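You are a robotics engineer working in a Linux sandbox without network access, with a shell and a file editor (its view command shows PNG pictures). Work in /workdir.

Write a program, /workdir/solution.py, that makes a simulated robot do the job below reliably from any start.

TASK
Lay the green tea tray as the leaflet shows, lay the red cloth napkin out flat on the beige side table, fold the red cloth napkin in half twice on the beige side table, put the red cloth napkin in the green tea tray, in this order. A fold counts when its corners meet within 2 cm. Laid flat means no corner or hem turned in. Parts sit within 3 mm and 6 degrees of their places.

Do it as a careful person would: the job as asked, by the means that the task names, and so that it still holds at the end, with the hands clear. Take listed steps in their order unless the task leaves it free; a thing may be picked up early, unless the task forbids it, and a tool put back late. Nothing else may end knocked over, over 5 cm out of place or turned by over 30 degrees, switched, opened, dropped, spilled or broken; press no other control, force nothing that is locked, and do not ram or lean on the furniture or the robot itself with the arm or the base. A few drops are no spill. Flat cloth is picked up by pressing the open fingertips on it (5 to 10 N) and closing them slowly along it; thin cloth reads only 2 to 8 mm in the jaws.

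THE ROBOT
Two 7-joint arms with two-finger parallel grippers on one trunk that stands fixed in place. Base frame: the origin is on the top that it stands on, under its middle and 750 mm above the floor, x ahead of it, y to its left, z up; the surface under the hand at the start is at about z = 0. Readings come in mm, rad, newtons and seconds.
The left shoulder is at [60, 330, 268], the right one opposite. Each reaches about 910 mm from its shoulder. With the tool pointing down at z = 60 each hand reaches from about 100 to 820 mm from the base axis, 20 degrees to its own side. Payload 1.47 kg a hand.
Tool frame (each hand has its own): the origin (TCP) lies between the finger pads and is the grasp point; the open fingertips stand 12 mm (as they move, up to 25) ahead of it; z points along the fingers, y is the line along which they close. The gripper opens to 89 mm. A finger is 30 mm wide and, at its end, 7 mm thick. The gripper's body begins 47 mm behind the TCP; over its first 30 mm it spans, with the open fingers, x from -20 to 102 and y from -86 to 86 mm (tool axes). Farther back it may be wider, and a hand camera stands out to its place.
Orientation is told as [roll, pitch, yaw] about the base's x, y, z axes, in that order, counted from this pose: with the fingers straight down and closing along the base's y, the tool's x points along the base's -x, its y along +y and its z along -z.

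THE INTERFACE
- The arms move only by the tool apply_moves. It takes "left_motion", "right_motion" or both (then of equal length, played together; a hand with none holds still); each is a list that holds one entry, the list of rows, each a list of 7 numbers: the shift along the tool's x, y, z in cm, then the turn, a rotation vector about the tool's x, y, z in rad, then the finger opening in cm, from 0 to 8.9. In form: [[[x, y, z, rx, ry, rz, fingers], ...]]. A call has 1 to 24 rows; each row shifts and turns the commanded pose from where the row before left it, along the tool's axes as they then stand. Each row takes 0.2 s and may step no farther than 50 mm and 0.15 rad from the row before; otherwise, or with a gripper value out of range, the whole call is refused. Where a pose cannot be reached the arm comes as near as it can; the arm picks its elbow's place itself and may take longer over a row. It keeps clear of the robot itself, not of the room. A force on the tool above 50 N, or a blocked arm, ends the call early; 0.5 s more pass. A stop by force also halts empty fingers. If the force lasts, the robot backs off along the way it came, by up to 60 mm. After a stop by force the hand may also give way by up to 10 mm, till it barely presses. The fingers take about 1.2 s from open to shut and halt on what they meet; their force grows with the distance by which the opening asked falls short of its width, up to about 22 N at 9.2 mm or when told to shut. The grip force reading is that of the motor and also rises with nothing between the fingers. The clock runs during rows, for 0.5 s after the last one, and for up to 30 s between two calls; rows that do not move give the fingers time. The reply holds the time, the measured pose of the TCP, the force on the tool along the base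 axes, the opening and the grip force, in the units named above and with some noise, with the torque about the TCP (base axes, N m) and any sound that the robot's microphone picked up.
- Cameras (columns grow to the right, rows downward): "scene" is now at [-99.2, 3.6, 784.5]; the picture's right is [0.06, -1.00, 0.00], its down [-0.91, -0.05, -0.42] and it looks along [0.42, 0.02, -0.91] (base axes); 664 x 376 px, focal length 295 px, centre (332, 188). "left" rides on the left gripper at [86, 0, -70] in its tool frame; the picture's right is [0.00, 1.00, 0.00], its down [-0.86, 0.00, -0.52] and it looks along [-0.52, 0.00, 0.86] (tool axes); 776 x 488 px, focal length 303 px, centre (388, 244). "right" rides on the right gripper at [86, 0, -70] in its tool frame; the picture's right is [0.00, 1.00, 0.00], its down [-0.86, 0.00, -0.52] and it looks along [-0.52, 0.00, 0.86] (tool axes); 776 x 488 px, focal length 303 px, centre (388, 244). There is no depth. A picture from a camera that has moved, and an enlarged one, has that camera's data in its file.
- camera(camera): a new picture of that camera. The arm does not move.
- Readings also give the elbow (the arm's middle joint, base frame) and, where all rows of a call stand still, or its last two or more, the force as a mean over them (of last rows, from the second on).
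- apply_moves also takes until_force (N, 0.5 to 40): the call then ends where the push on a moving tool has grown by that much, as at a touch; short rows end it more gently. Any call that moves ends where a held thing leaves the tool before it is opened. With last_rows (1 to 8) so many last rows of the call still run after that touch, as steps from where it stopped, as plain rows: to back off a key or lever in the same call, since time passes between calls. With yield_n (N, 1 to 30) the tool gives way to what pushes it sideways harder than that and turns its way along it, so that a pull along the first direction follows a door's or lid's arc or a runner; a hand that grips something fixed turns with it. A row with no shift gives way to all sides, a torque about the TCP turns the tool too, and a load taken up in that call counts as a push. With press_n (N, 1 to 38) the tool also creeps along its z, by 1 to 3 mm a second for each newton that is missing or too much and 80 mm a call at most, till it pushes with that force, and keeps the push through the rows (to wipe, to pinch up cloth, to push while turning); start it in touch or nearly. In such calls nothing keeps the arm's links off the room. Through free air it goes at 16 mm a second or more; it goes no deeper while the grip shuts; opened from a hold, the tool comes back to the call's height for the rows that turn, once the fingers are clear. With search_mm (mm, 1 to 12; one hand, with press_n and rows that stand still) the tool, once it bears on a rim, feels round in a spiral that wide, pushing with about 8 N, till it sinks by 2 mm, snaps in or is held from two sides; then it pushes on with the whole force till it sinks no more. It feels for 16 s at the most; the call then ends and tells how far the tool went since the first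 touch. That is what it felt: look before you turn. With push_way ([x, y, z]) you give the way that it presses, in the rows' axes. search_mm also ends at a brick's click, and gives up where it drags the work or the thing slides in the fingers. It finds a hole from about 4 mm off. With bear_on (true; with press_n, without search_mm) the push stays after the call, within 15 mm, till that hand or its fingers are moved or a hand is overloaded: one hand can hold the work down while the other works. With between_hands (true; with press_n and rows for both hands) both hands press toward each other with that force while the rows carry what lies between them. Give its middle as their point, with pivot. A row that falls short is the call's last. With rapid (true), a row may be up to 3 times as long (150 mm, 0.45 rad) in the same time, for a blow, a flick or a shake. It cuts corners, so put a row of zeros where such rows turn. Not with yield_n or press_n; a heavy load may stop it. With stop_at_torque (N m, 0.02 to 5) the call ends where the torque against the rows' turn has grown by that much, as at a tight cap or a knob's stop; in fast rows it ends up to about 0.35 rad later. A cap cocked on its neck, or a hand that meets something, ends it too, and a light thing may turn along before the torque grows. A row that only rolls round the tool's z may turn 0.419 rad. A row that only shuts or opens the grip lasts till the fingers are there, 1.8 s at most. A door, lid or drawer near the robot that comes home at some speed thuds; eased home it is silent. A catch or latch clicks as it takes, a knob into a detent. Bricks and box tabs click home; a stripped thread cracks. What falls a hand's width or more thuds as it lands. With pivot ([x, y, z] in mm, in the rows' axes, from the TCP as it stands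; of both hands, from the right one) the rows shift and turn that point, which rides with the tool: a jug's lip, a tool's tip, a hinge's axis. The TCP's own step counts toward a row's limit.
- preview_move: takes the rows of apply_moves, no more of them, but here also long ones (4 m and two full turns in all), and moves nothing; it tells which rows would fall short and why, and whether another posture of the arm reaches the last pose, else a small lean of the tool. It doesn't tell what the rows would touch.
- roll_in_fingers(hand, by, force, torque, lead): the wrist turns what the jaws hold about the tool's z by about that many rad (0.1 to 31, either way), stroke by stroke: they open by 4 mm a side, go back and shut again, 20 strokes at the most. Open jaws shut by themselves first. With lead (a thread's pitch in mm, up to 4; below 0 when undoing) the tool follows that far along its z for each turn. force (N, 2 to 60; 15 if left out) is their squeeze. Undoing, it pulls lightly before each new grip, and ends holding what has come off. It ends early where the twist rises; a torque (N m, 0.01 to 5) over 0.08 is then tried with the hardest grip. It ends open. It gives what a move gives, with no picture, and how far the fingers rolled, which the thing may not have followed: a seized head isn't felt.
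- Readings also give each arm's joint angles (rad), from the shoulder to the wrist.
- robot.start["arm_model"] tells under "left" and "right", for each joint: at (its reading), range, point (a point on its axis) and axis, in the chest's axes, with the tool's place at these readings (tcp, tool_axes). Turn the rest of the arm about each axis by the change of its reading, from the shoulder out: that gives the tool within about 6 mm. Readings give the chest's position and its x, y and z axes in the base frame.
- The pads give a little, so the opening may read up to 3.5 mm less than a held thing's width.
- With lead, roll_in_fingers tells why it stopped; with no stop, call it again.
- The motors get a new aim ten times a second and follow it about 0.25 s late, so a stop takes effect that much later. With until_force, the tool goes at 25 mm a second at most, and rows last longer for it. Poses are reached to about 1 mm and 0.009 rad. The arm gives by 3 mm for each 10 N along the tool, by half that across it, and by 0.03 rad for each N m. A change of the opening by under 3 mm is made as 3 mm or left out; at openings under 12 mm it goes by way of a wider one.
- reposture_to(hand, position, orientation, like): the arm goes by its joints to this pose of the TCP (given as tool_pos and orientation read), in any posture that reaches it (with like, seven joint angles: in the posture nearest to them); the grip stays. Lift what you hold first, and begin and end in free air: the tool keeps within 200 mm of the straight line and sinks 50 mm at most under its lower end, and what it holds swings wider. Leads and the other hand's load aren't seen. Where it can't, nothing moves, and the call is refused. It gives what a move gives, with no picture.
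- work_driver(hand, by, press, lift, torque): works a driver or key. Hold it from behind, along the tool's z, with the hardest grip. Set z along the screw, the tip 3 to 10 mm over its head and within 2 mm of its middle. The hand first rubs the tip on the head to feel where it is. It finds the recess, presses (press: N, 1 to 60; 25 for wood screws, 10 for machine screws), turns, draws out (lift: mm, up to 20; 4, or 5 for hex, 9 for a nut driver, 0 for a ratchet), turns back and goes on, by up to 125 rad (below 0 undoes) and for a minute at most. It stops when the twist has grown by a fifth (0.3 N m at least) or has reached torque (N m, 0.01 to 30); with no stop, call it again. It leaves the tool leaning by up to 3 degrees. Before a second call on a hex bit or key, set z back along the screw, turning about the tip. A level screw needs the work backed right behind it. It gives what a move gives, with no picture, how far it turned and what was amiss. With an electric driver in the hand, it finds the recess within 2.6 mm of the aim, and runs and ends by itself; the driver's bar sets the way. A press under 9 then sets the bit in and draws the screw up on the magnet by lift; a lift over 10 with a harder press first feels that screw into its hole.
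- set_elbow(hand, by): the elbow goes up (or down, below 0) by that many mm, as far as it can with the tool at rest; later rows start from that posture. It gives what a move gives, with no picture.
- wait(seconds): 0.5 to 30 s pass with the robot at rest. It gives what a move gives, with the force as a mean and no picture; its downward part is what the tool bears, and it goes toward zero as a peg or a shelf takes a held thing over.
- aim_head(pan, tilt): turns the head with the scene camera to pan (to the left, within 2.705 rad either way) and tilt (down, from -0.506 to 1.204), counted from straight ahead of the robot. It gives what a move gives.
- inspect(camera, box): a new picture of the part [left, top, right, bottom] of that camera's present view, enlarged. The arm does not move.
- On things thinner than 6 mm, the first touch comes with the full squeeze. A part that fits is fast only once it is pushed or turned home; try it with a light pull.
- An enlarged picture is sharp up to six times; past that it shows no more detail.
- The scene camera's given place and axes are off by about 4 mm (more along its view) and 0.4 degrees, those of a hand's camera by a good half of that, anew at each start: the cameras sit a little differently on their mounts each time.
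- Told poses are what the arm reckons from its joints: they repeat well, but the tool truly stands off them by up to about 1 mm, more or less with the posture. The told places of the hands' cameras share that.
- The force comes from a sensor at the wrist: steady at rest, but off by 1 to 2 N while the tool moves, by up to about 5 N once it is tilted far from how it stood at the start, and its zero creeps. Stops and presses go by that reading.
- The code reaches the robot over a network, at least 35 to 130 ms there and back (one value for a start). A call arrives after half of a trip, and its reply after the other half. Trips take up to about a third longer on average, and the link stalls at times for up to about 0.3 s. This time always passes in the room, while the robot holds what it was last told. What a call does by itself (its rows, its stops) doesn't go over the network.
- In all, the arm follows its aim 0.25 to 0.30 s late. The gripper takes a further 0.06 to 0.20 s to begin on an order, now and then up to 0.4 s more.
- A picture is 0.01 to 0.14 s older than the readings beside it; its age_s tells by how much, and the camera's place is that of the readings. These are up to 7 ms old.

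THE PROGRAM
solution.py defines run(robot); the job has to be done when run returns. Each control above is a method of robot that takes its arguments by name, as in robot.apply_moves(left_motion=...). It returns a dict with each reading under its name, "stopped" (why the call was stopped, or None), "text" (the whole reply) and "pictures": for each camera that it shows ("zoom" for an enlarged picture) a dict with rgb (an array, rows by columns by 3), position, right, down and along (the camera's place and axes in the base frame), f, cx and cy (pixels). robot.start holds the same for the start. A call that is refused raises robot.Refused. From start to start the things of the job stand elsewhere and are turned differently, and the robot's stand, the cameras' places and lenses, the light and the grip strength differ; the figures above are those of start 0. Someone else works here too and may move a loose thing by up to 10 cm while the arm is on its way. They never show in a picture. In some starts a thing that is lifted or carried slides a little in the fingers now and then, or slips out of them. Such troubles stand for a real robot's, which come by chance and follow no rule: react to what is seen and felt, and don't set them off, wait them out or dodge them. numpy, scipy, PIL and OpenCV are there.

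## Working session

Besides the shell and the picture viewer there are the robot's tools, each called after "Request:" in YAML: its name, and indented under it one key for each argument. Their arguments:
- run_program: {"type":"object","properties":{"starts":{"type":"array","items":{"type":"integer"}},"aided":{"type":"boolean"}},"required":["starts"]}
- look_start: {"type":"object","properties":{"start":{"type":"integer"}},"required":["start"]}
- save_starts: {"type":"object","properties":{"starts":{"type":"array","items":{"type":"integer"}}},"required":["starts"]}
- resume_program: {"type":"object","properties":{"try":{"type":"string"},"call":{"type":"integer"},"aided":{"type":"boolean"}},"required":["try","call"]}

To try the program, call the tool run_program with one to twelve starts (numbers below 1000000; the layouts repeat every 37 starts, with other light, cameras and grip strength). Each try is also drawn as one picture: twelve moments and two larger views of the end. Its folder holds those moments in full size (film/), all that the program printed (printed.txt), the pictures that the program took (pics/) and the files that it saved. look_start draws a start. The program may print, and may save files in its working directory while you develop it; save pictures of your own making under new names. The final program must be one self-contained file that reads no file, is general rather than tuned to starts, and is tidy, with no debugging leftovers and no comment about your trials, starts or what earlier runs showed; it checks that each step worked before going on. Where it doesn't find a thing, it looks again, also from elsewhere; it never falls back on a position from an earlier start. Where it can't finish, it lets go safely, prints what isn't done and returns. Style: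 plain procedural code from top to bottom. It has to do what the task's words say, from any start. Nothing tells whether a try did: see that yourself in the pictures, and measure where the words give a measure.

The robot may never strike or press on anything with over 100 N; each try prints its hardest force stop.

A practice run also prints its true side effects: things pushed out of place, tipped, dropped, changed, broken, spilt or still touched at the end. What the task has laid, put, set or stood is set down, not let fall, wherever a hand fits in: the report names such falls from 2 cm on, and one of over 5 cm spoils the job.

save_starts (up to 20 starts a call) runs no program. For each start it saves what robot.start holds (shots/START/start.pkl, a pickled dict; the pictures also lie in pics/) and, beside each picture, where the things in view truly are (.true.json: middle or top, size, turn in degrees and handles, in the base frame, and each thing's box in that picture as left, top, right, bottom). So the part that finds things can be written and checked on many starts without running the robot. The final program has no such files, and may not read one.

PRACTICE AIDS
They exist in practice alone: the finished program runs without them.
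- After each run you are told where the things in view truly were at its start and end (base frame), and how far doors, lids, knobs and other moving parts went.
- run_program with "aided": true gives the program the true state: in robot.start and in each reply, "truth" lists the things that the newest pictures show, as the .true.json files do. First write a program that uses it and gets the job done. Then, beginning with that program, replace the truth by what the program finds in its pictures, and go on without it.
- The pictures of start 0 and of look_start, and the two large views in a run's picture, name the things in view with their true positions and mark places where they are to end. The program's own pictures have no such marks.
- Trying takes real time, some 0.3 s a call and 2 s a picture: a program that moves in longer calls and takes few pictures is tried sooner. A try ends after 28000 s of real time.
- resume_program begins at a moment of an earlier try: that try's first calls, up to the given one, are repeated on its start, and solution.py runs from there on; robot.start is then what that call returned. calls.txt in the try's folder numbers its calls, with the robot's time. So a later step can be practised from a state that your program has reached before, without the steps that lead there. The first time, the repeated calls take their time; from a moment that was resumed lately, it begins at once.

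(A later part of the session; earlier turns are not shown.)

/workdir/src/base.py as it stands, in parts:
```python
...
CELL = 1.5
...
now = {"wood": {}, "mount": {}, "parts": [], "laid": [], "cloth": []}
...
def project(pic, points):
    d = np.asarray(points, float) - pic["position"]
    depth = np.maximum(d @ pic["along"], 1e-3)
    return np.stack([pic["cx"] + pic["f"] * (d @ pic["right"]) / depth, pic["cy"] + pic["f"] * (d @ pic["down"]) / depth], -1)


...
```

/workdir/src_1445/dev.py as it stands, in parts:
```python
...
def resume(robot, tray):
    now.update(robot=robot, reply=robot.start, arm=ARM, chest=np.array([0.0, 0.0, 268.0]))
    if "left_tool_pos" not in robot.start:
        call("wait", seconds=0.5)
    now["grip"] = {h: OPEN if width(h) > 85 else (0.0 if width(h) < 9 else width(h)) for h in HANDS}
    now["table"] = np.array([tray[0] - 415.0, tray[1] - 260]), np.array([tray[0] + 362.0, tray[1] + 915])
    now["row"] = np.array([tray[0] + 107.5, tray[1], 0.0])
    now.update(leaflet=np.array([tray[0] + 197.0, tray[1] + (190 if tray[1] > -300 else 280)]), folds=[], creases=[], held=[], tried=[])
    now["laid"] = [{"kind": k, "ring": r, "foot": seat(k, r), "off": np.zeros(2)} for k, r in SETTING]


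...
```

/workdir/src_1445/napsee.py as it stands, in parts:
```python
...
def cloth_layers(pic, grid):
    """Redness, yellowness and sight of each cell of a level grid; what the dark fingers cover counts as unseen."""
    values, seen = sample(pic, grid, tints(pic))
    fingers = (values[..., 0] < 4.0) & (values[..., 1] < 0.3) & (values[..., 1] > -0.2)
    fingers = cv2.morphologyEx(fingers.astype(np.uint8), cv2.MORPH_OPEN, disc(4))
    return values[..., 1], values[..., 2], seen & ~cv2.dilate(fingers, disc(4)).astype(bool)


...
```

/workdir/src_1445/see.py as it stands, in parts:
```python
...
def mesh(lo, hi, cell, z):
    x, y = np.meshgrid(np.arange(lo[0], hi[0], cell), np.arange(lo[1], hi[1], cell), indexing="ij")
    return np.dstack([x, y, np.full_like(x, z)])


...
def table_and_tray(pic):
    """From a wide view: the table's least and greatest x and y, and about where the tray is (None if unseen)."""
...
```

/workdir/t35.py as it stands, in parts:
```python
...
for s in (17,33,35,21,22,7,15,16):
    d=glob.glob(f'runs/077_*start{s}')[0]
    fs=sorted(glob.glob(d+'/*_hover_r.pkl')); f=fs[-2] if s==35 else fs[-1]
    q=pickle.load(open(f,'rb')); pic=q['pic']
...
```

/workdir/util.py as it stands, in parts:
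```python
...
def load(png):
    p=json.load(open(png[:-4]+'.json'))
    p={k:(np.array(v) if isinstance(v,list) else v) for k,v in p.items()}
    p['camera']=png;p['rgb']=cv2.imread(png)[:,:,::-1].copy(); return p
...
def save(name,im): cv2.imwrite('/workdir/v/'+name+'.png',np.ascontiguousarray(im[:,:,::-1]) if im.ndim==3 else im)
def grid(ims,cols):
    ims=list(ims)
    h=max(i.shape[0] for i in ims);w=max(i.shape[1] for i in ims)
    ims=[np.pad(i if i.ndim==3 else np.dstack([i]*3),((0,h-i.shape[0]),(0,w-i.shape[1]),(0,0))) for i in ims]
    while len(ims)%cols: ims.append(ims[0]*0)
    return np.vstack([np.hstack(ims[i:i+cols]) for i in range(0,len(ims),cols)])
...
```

View /workdir/v/a.png

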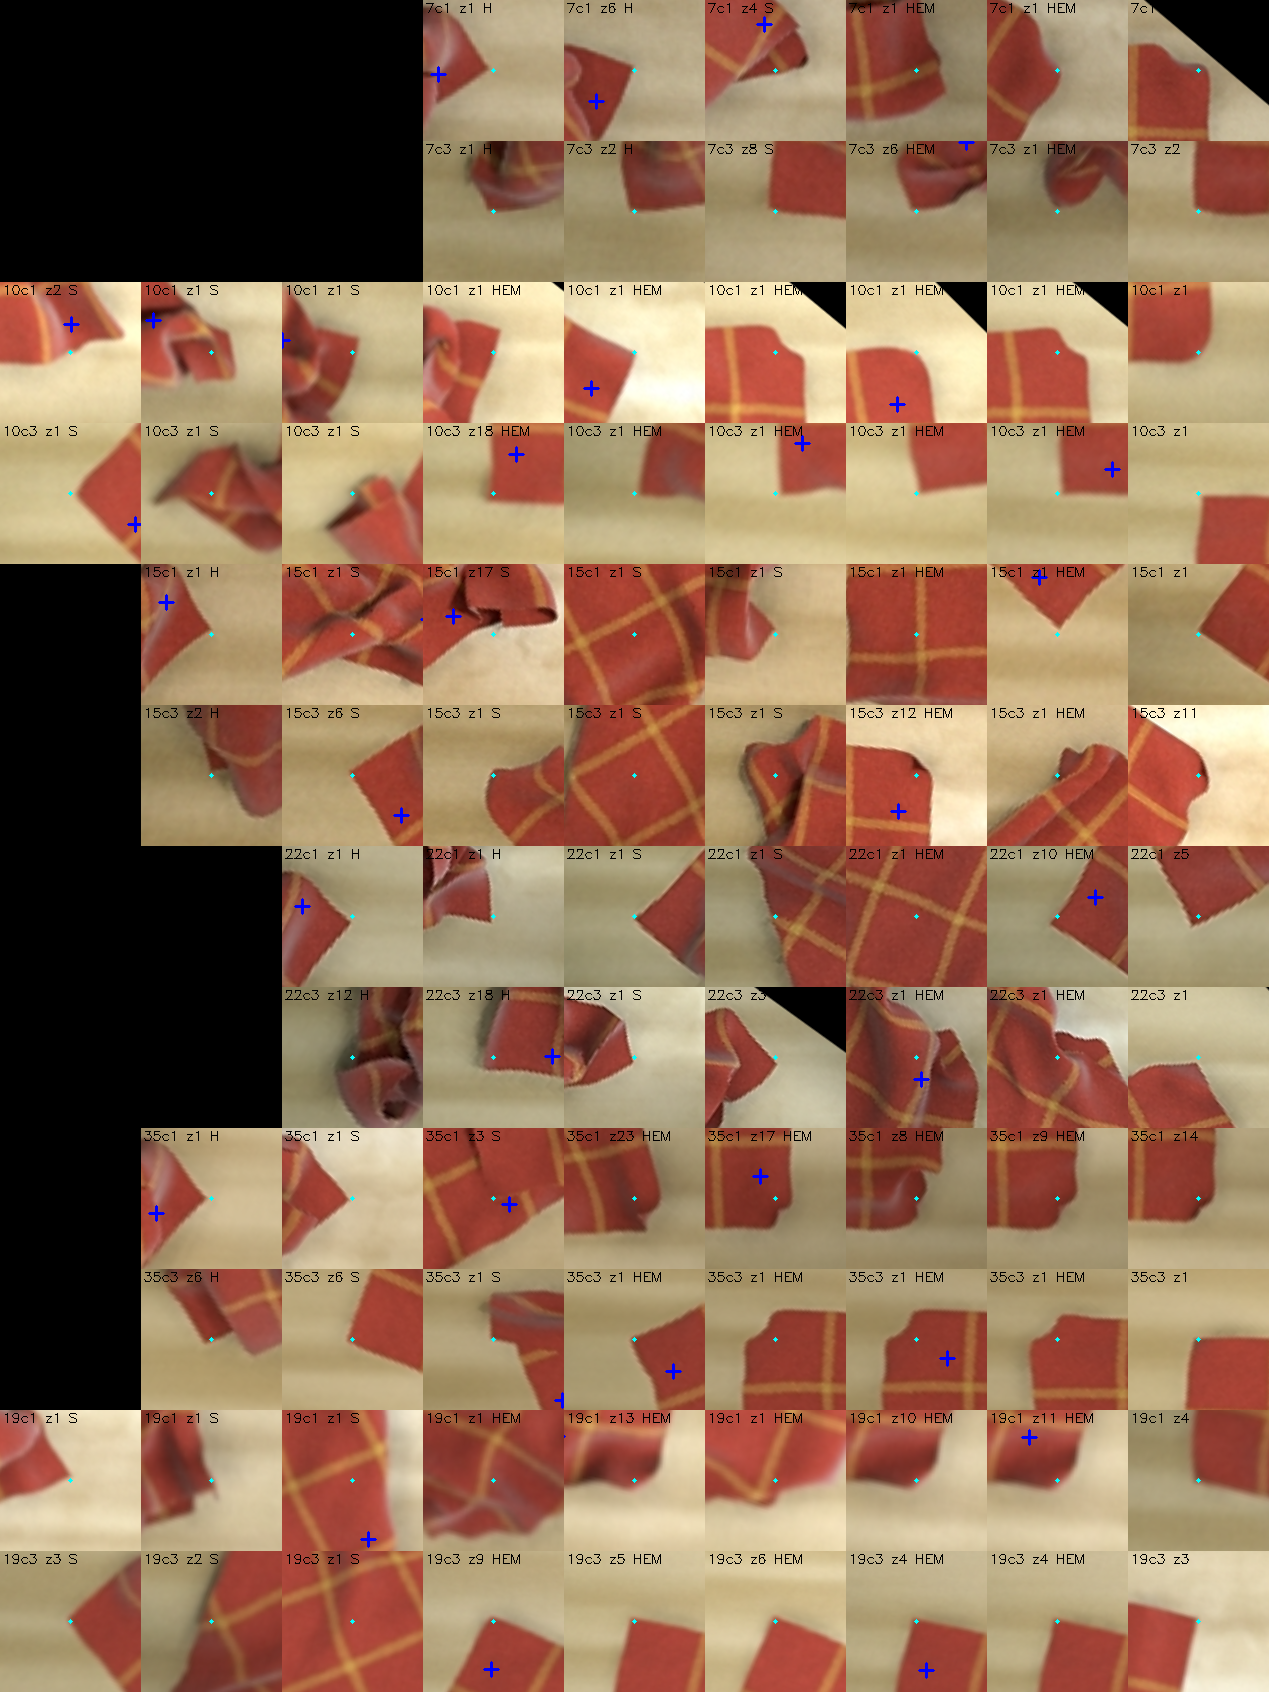

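```bash
cd /workdir && cat > t37.py <<'EOF'
from util import *
ims=[]
for s,k in ((21,0),(21,1),(29,0),(7,0),(29,1),(33,0),(22,0),(35,0)):
    d=glob.glob(f'runs/077_*start{s}')[0]
    f=sorted(glob.glob(d+'/*_scoop.pkl'))[k]; q=pickle.load(open(f,'rb')); pic=q['pic']
    uv=project(pic,np.array(q['reply']['left_tool_pos'])).astype(int)
    x0,y0=np.clip(uv[0]-45,0,664-130),np.clip(uv[1]-45,0,376-100); im=pic['rgb'][y0:y0+100,x0:x0+130]
    im=cv2.resize(im,(416,320),interpolation=cv2.INTER_CUBIC); cv2.putText(im,f'{s} {k}',(3,14),0,.5,(255,0,255),1); ims.append(im)
for s,k in ((21,0),(21,1),(29,0),(7,0),(29,1),(33,0),(22,0),(35,0)):
    d=glob.glob(f'runs/077_*start{s}')[0]
    t=int(sorted(glob.glob(d+'/*_scoop.pkl'))[k].split('/')[-1][:4])
    f=[f for f in sorted(glob.glob(d+'/*_hover_r.pkl')) if int(f.split('/')[-1][:4])<t][-1]
    im=pickle.load(open(f,'rb'))['pic']['rgb'][120:400,200:564]; im=cv2.resize(im,(416,320)); cv2.putText(im,f'{s} {k}',(3,14),0,.5,(255,0,255),1); ims.append(im)
save('a',grid(ims,4))
EOF
python3 t37.py; for s in 21 29 7 33 22 35; do grep -A3 FOLD2 runs/077_*start$s/log.txt | grep "closer\|fin\|FOLD2" | cut -c1-100 | tr '\n' ';'; echo; done; cat runs/077*/log.txt | grep " front " | sed 's/array//g; s/np.float64//g' | cut -c1-130 | head -90 | tail -60;
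```

```text
615 FOLD2 2.0;622 closer right [ 0.  -1.5] 0.28;627 fin 1.7 27.9;655 FOLD2 -5.21;663 closer right [ 0.  -1.5] 0.24;668 fin 1.7 28.2;
672 FOLD2 40.68;680 closer right [3.  1.5] 0.25;686 fin 1.5 27.5;954 FOLD2 41.97;961 closer right [4.5 3. ] 0.28;967 fin 2.0 28.1;
612 FOLD2 19.01;620 closer right [-3.  0.] 0.24;630 fin 1.6 25.6;
607 FOLD2 17.45;614 closer right [-1.5  0. ] 0.27;624 fin 2.1 26.1;
714 FOLD2 31.86;723 closer right [ 1.5 -1.5] 0.23;728 fin 2.0 25.0;
836 FOLD2 19.77;843 closer right [ 0. -3.] 0.25;849 fin 2.0 25.9;
167 front [(([-0.08, -0.39]), (1.0)), (([-0.07, -0.36]), (0.49)), (([ 0.04, -0.51]), (0.26))]
220 front [(([-0.4 , -0.26]), (0.24)), (([-0.39, -0.79]), (0.42)), (([-0.31, -0.83]), (1.0))]
276 front [(([0.24, 0.02]), (0.69)), (([0.3 , 0.22]), (0.62)), (([ 2.68, -2.54]), (0.21))]
345 front [(([ 3.17, -1.97]), (0.15)), (([-0.78, -0.34]), (0.45)), (([-0.73, -0.34]), (0.69))]
62 front [(([-0.25, -0.11]), (0.65)), (([-0.32, -0.01]), (1.0)), (([-0.37,  0.02]), (0.72))]
108 front [(([-0.05,  0.16]), (0.79)), (([-0.15,  0.33]), (0.74)), (([-0.22,  0.36]), (0.76))]
163 front [(([-0.14,  0.18]), (1.0)), (([-0.25,  0.13]), (0.47)), (([-0.28, -0.28]), (0.24))]
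226 front [(([-0.4 , -1.35]), (0.26)), (([-0.45, -0.71]), (0.48)), (([-0.46, -0.64]), (1.0))]
284 front [(([-0.18, -0.73]), (0.69)), (([-0.28, -0.87]), (0.61)), (([ 2.83, -4.12]), (0.19))]
338 front [(([-1.18,  4.04]), (0.24)), (([-0.43, -0.1 ]), (0.48)), (([-0.34, -0.04]), (0.71))]
85 front [(([-0.49,  0.54]), (0.69)), (([-0.46,  0.51]), (1.0)), (([-0.48,  0.47]), (0.75))]
135 front [(([-0.05,  1.31]), (0.76)), (([-0.03,  1.01]), (0.72)), (([-0.12,  1.01]), (0.81))]
204 front [(([-0.57, -0.01]), (1.0)), (([-0.56,  0.04]), (0.51)), (([-0.42,  0.76]), (0.21))]
259 front [(([-0.08,  0.75]), (0.24)), (([-0.12,  0.64]), (0.42)), (([-0.14,  0.65]), (1.0))]
318 front [(([ 0.27, -0.38]), (0.7)), (([ 0.3 , -0.21]), (0.65)), (([ 2.16, -4.03]), (0.19))]
369 front [(([1.63, 3.29]), (0.19)), (([-0.9 ,  1.49]), (0.47)), (([-0.86,  1.4 ]), (0.7))]
59 front [(([ 0.41, -0.05]), (0.74)), (([0.38, 0.01]), (1.0)), (([0.39, 0.1 ]), (0.74))]
108 front [(([-0.2 ,  0.18]), (0.81)), (([-0.2 ,  0.31]), (0.75)), (([-0.15,  0.35]), (0.81))]
165 front [(([-0.2 ,  0.45]), (1.0)), (([-0.24,  0.46]), (0.53)), (([0.03, 0.72]), (0.24))]
226 front [(([ 2.63, -1.22]), (0.19)), (([ 0.64, -0.23]), (0.52)), (([ 0.67, -0.11]), (0.99))]
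284 front [(([-0.42, -0.17]), (0.66)), (([-0.46, -0.33]), (0.72)), (([ 2.64, -3.86]), (0.24))]
349 front [(([3.88, 0.42]), (0.24)), (([ 0.14, -0.21]), (0.47)), (([ 0.15, -0.04]), (0.72))]
63 front [(([ 0.22, -0.75]), (0.6)), (([ 0.38, -0.77]), (1.0)), (([ 0.51, -0.67]), (0.74))]
110 front [(([-0.02,  0.54]), (0.66)), (([0.13, 0.  ]), (0.69)), (([0.12, 0.01]), (0.78))]
175 front [(([0.25, 0.07]), (1.0)), (([0.29, 0.19]), (0.49)), (([0.1 , 0.43]), (0.2))]
226 front [(([-0.3 ,  0.14]), (0.21)), (([-0.17, -0.68]), (0.42)), (([-0.14, -0.67]), (0.99))]
282 front [(([-0.06,  0.11]), (0.69)), (([-0.12,  0.07]), (0.6)), (([ 3.05, -1.64]), (0.17))]
351 front [(([ 1.17, -1.25]), (0.21)), (([-0.19, -0.67]), (0.44)), (([-0.02, -0.71]), (0.67))]
59 front [(([0.56, 0.4 ]), (0.67)), (([0.42, 0.46]), (1.0)), (([0.27, 0.5 ]), (0.72))]
124 front [(([0.24, 0.39]), (0.78)), (([0.26, 0.31]), (0.71)), (([0.18, 0.37]), (0.78))]
177 front [(([ 0.03, -0.21]), (1.0)), (([ 0.02, -0.22]), (0.56)), (([ 0.17, -0.12]), (0.28))]
226 front [(([0.81, 1.42]), (0.22)), (([0.25, 1.33]), (0.45)), (([0.33, 1.19]), (0.98))]
278 front [(([-0.34, -0.4 ]), (0.68)), (([-0.35, -0.46]), (0.65)), (([ 2.28, -0.38]), (0.17))]
330 front [(([2.22, 1.24]), (0.19)), (([-0.24,  1.01]), (0.49)), (([-0.17,  0.95]), (0.71))]
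60 front [(([-0.36,  0.21]), (0.62)), (([-0.46,  0.21]), (1.0)), (([-0.6 ,  0.21]), (0.74))]
110 front [(([-0.29,  0.78]), (0.81)), (([-0.4 ,  0.66]), (0.71)), (([-0.62,  0.67]), (0.78))]
165 front [(([0.07, 1.46]), (1.0)), (([-0.03,  1.46]), (0.47)), (([0.05, 2.08]), (0.22))]
238 front [(([-0.32, -2.  ]), (0.28)), (([-0.48, -1.1 ]), (0.41)), (([-0.59, -0.96]), (1.0))]
306 front [(([0.2 , 0.49]), (0.66)), (([0.08, 0.54]), (0.62)), (([2.95, 0.93]), (0.19))]
372 front [(([ 2.8 , -2.26]), (0.17)), (([-0.62, -0.97]), (0.44)), (([-0.82, -0.94]), (0.71))]
73 front [(([-0.61,  0.07]), (0.72)), (([-0.67,  0.13]), (1.0)), (([-0.71,  0.18]), (0.81))]
139 front [(([-0.39, -0.09]), (0.79)), (([-0.41, -0.3 ]), (0.74)), (([-0.41, -0.27]), (0.83))]
196 front [(([ 0.28, -0.46]), (1.0)), (([ 0.15, -0.44]), (0.47)), (([-0.02, -1.14]), (0.23))]
253 front [(([-0.63,  0.5 ]), (0.24)), (([-1. ,  0.3]), (0.45)), (([-0.91,  0.3 ]), (0.99))]
326 front [(([ 0.7 , -0.19]), (0.69)), (([ 0.55, -0.29]), (0.66)), (([ 2.74, -3.16]), (0.19))]
397 front [(([ 2.77, -3.89]), (0.15)), (([-0.74,  0.33]), (0.44)), (([-0.6 ,  0.12]), (0.67))]
59 front [(([-0.04, -0.05]), (0.7)), (([-0.04, -0.06]), (1.0)), (([-0.05, -0.01]), (0.75))]
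106 front [(([-0.36, -0.63]), (0.79)), (([-0.42, -0.33]), (0.75)), (([-0.33, -0.28]), (0.76))]
157 front [(([ 0.01, -0.27]), (1.0)), (([-0.03, -0.16]), (0.5)), (([-0.11,  0.38]), (0.25))]
224 front [(([-0.6,  0.3]), (0.24)), (([-0.31, -0.  ]), (0.51)), (([-0.45,  0.12]), (0.99))]
288 front [(([ 0.39, -0.62]), (0.69)), (([ 0.34, -0.6 ]), (0.66)), (([ 2.26, -4.19]), (0.17))]
363 front [(([3.71, 3.82]), (0.22)), (([-0.12,  0.27]), (0.47)), (([-0.23,  0.33]), (0.69))]
62 front [(([-2.34,  1.09]), (0.27)), (([-1.73,  0.53]), (0.42)), (([ 0.73, -3.22]), (0.41))]
88 front [(([-1.37, -0.23]), (0.28)), (([ 2.9 , -0.57]), (0.4)), (([ 2.24, -1.62]), (0.41))]
58 front [(([-0.36, -0.23]), (0.68)), (([-0.44, -0.13]), (1.0)), (([-0.47, -0.03]), (0.71))]
100 front [(([-0.24, -0.59]), (0.83)), (([-0.37, -0.45]), (0.68)), (([-0.35, -0.35]), (0.75))]
152 front [(([-0.15,  0.59]), (0.99)), (([-0.24,  0.53]), (0.48)), (([-0.13,  0.19]), (0.23))]
208 front [(([-0.49, -0.7 ]), (0.27)), (([-0.27, -0.68]), (0.41)), (([-0.24, -0.57]), (1.0))]
273 front [(([-0.65, -0.03]), (0.69)), (([-0.74, -0.05]), (0.65)), (([ 1.9 , -4.02]), (0.22))]
324 front [(([ 4.16, -3.67]), (0.19)), (([-0.44, -0.46]), (0.48)), (([-0.55, -0.29]), (0.72))]
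```

View /workdir/v/a.png

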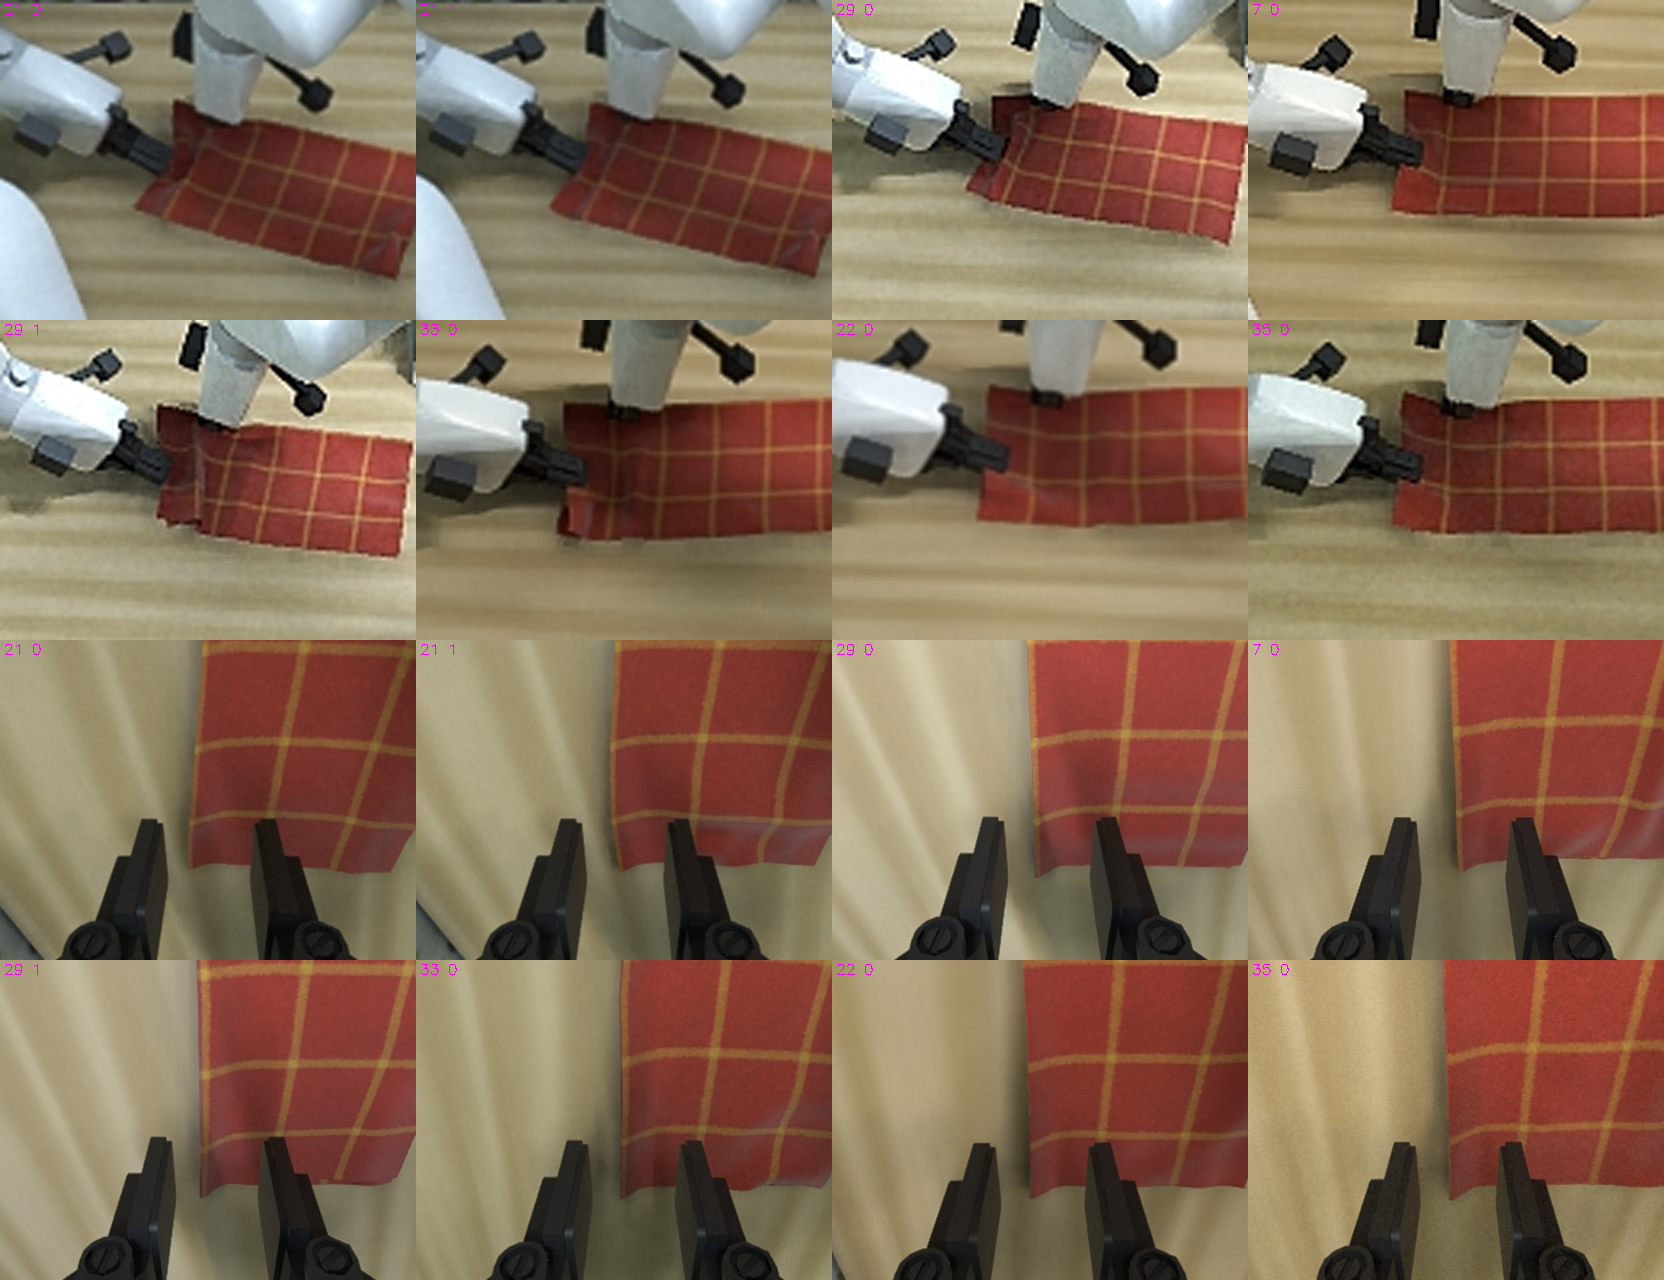

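```bash
cd /workdir && ls runs/077_*start7/pics | grep png | tail -9; ls runs/077_*start33/pics | grep png | tail -8; cat > t38.py <<'EOF'
from util import *
ims=[]
for s in (7,33):
    d=glob.glob(f'runs/077_*start{s}')[0]
    fs=sorted(glob.glob(d+'/pics/*_right.png'),key=lambda f:int(f.split('/')[-1].split('_')[0]))[-2:]
    for f in fs:
        p=load(f); p['camera']='right'
        ims.append(p['rgb'])
        now['wood']={}
        g=mesh((100,-560),(650,300),CELL,2.0)
        r,y,seen=cloth_layers(p,g)
        print(f[-16:],p['position'],now['wood'],np.percentile(r[seen],[50,90,97,99.5]),(seen&(r>0.5)).sum()*CELL**2, seen.mean())
save('a',grid(ims,2))
EOF
python3 t38.py; tail -12 runs/077_*start7/calls.txt | cut -c1-150
```

```text
468_right.png
476_scene.png
477_right.png
491_scene.png
501_right.png
504_left.png
506_left.png
508_left.png
511_right.png
472_scene.png
473_right.png
488_scene.png
498_right.png
502_left.png
504_left.png
506_left.png
509_right.png
cs/501_right.png [ 408.9 -398.   496.6] {'right': array([0.08, 0.25], dtype=float32)} [-0.    0.02  0.75  0.77] 20794.5 0.8704725194390909
cs/511_right.png [ 410.8 -273.5  496. ] {'right': array([0.08, 0.24], dtype=float32)} [-0.    0.02  0.75  0.77] 20916.0 0.8333744742663464
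cs/498_right.png [ 406.3 -461.7  496.1] {'right': array([0.06, 0.27], dtype=float32)} [-0.    0.02  0.75  0.78] 21937.5 0.8702731441483352
cs/509_right.png [ 410.1 -334.1  496.3] {'right': array([0.06, 0.27], dtype=float32)} [-0.    0.02  0.75  0.78] 21575.25 0.8376562959868602
453 723.5 s apply_moves
454 723.5 s camera
455 724.8 s apply_moves
456 727.0 s apply_moves
457 727.0 s camera
458 728.9 s apply_moves
459 728.9 s camera
460 731.5 s apply_moves
461 731.6 s camera
462 732.8 s apply_moves
463 735.2 s apply_moves
464 735.3 s camera
```

View /workdir/v/a.png

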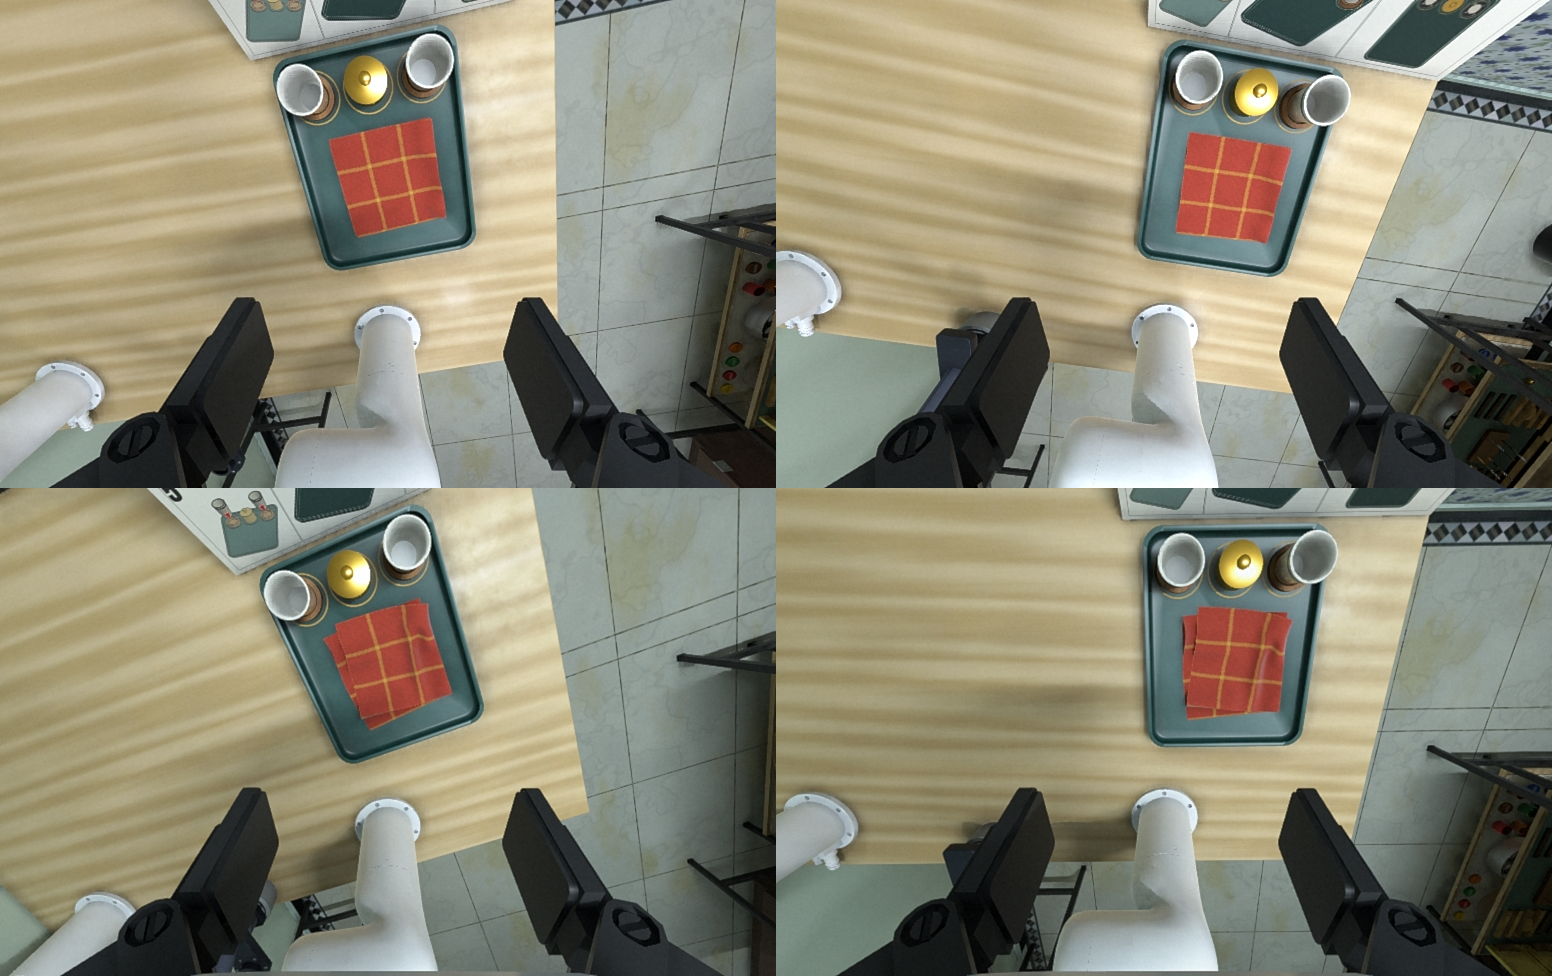

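```bash
cd /workdir && cat > t39.py <<'EOF'
from util import *
for s in (7,33,22,17,21,15,16,35):
    d=glob.glob(f'runs/077_*start{s}')[0]
    fs=sorted(glob.glob(d+'/pics/*_scene.png'),key=lambda f:int(f.split('/')[-1].split('_')[0]))
    out=[]; now['wood']={}
    for f in fs[:3]:
        if int(f.split('/')[-1].split('_')[0])>12: continue
        p=load(f); p['camera']='scene'; out.append((f.split('/')[-1],table_and_tray(p)))
    print(s,out)
EOF
python3 t39.py | sed 's/array//g'; cat runs/077*/log.txt | grep " sight " | awk '{print $3}' | sort | uniq -c;  cat runs/077*/log.txt | grep " sight " | sed 's/.*sight //; s/\[[^]]*\]//g' | awk '{print $1,$2}' | sort | awk '{a[$1]=a[$1]" "$2} END{for(k in a) print k,a[k]}'; cat runs/077*/log.txt | grep "set down" | awk '{a[$4]=a[$4]" "$5} END{for(k in a) print k,a[k]}'
```

```text
7 [('000_scene.png', ((([ -55., -295.]), ([735., 530.])), ([ 335., -395.]))), ('002_scene.png', ((([ -55., -295.]), ([740., 530.])), ([ 332.5, -395. ])))]
33 [('000_scene.png', ((([ -65., -300.]), ([740., 495.])), ([ 332.5, -442.5]))), ('002_scene.png', ((([ -60., -305.]), ([740., 490.])), ([ 332.5, -445. ])))]
22 [('000_scene.png', ((([ -95., -650.]), ([710., 535.])), ([ 292.5, -397.5]))), ('002_scene.png', ((([ -95., -650.]), ([710., 540.])), ([ 292.5, -397.5])))]
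17 [('000_scene.png', ((([-100., -190.]), ([700., 745.])), ([ 287.5, -185. ]))), ('002_scene.png', ((([-100., -420.]), ([700., 745.])), ([ 287.5 , -184.82])))]
21 [('000_scene.png', ((([-105., -550.]), ([685., 630.])), ([ 277.5, -292.5]))), ('002_scene.png', ((([-105., -545.]), ([685., 630.])), ([ 280. , -292.5])))]
15 [('000_scene.png', ((([ -55., -290.]), ([750., 590.])), ([ 335. , -337.5]))), ('002_scene.png', ((([ -55.  , -287.59]), ([750., 590.])), ([ 337.5, -340. ])))]
16 [('000_scene.png', ((([ -55., -305.]), ([740., 485.])), ([ 332.5, -445. ]))), ('002_scene.png', ((([ -55., -305.]), ([740., 485.])), ([ 330., -445.])))]
35 [('000_scene.png', ((([ -50., -305.]), ([740., 485.])), ([ 337.5, -445. ]))), ('002_scene.png', ((([ -50., -305.]), ([740., 485.])), ([ 335., -445.])))]
     29 beaker
     28 holder
     12 lid
     16 pot
lid  0.58 0.59 0.59 0.6 0.6 0.61 0.62 0.62 0.62 0.63 0.64 0.67
beaker  0.49 0.49 0.5 0.51 0.52 0.52 0.52 0.52 0.52 0.53 0.53 0.53 0.53 0.54 0.54 0.54 0.54 0.55 0.55 0.55 0.56 0.56 0.56 0.57 0.59 0.6 0.61 0.61 0.62
pot  0.31 0.6 0.61 0.61 0.62 0.64 0.65 0.65 0.65 0.65 0.66 0.66 0.69 1.0 1.0 1.0
holder  0.74 0.76 0.77 0.81 0.81 0.81 0.81 0.83 0.83 0.83 0.83 0.84 0.84 0.84 0.85 0.85 0.85 0.85 0.86 0.88 0.88 0.88 0.89 0.89 0.91 0.94 0.95 0.97
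lid  -0.1 -0.0 -0.6 0.1 0.2 -0.1 -0.2 0.1 -0.7 -0.4 0.0 1.21
beaker  0.3 -0.3 0.0 0.0 -0.1 0.3 0.7 -0.2 0.0 0.0 0.1 0.29 0.1 0.2 -0.0 0.2 0.6 0.0 0.2 -0.1 0.4 0.3 -0.0 0.1 0.3 0.3 0.8 1.2 0.1
pot  0.3 0.2 0.4 0.4 0.1 -0.0 0.01 -0.0 0.1 0.4 0.0 13.61 -4.0 1.1 0.2
holder  0.2 0.5 -0.1 0.31 0.2 0.3 0.1 -0.2 0.1 -0.1 0.1 1.2 -0.1 0.2 0.3 0.2 -0.2 1.4 0.2 0.2 -0.3 0.2 0.3 0.7 -0.0 0.1 0.3 0.3
```

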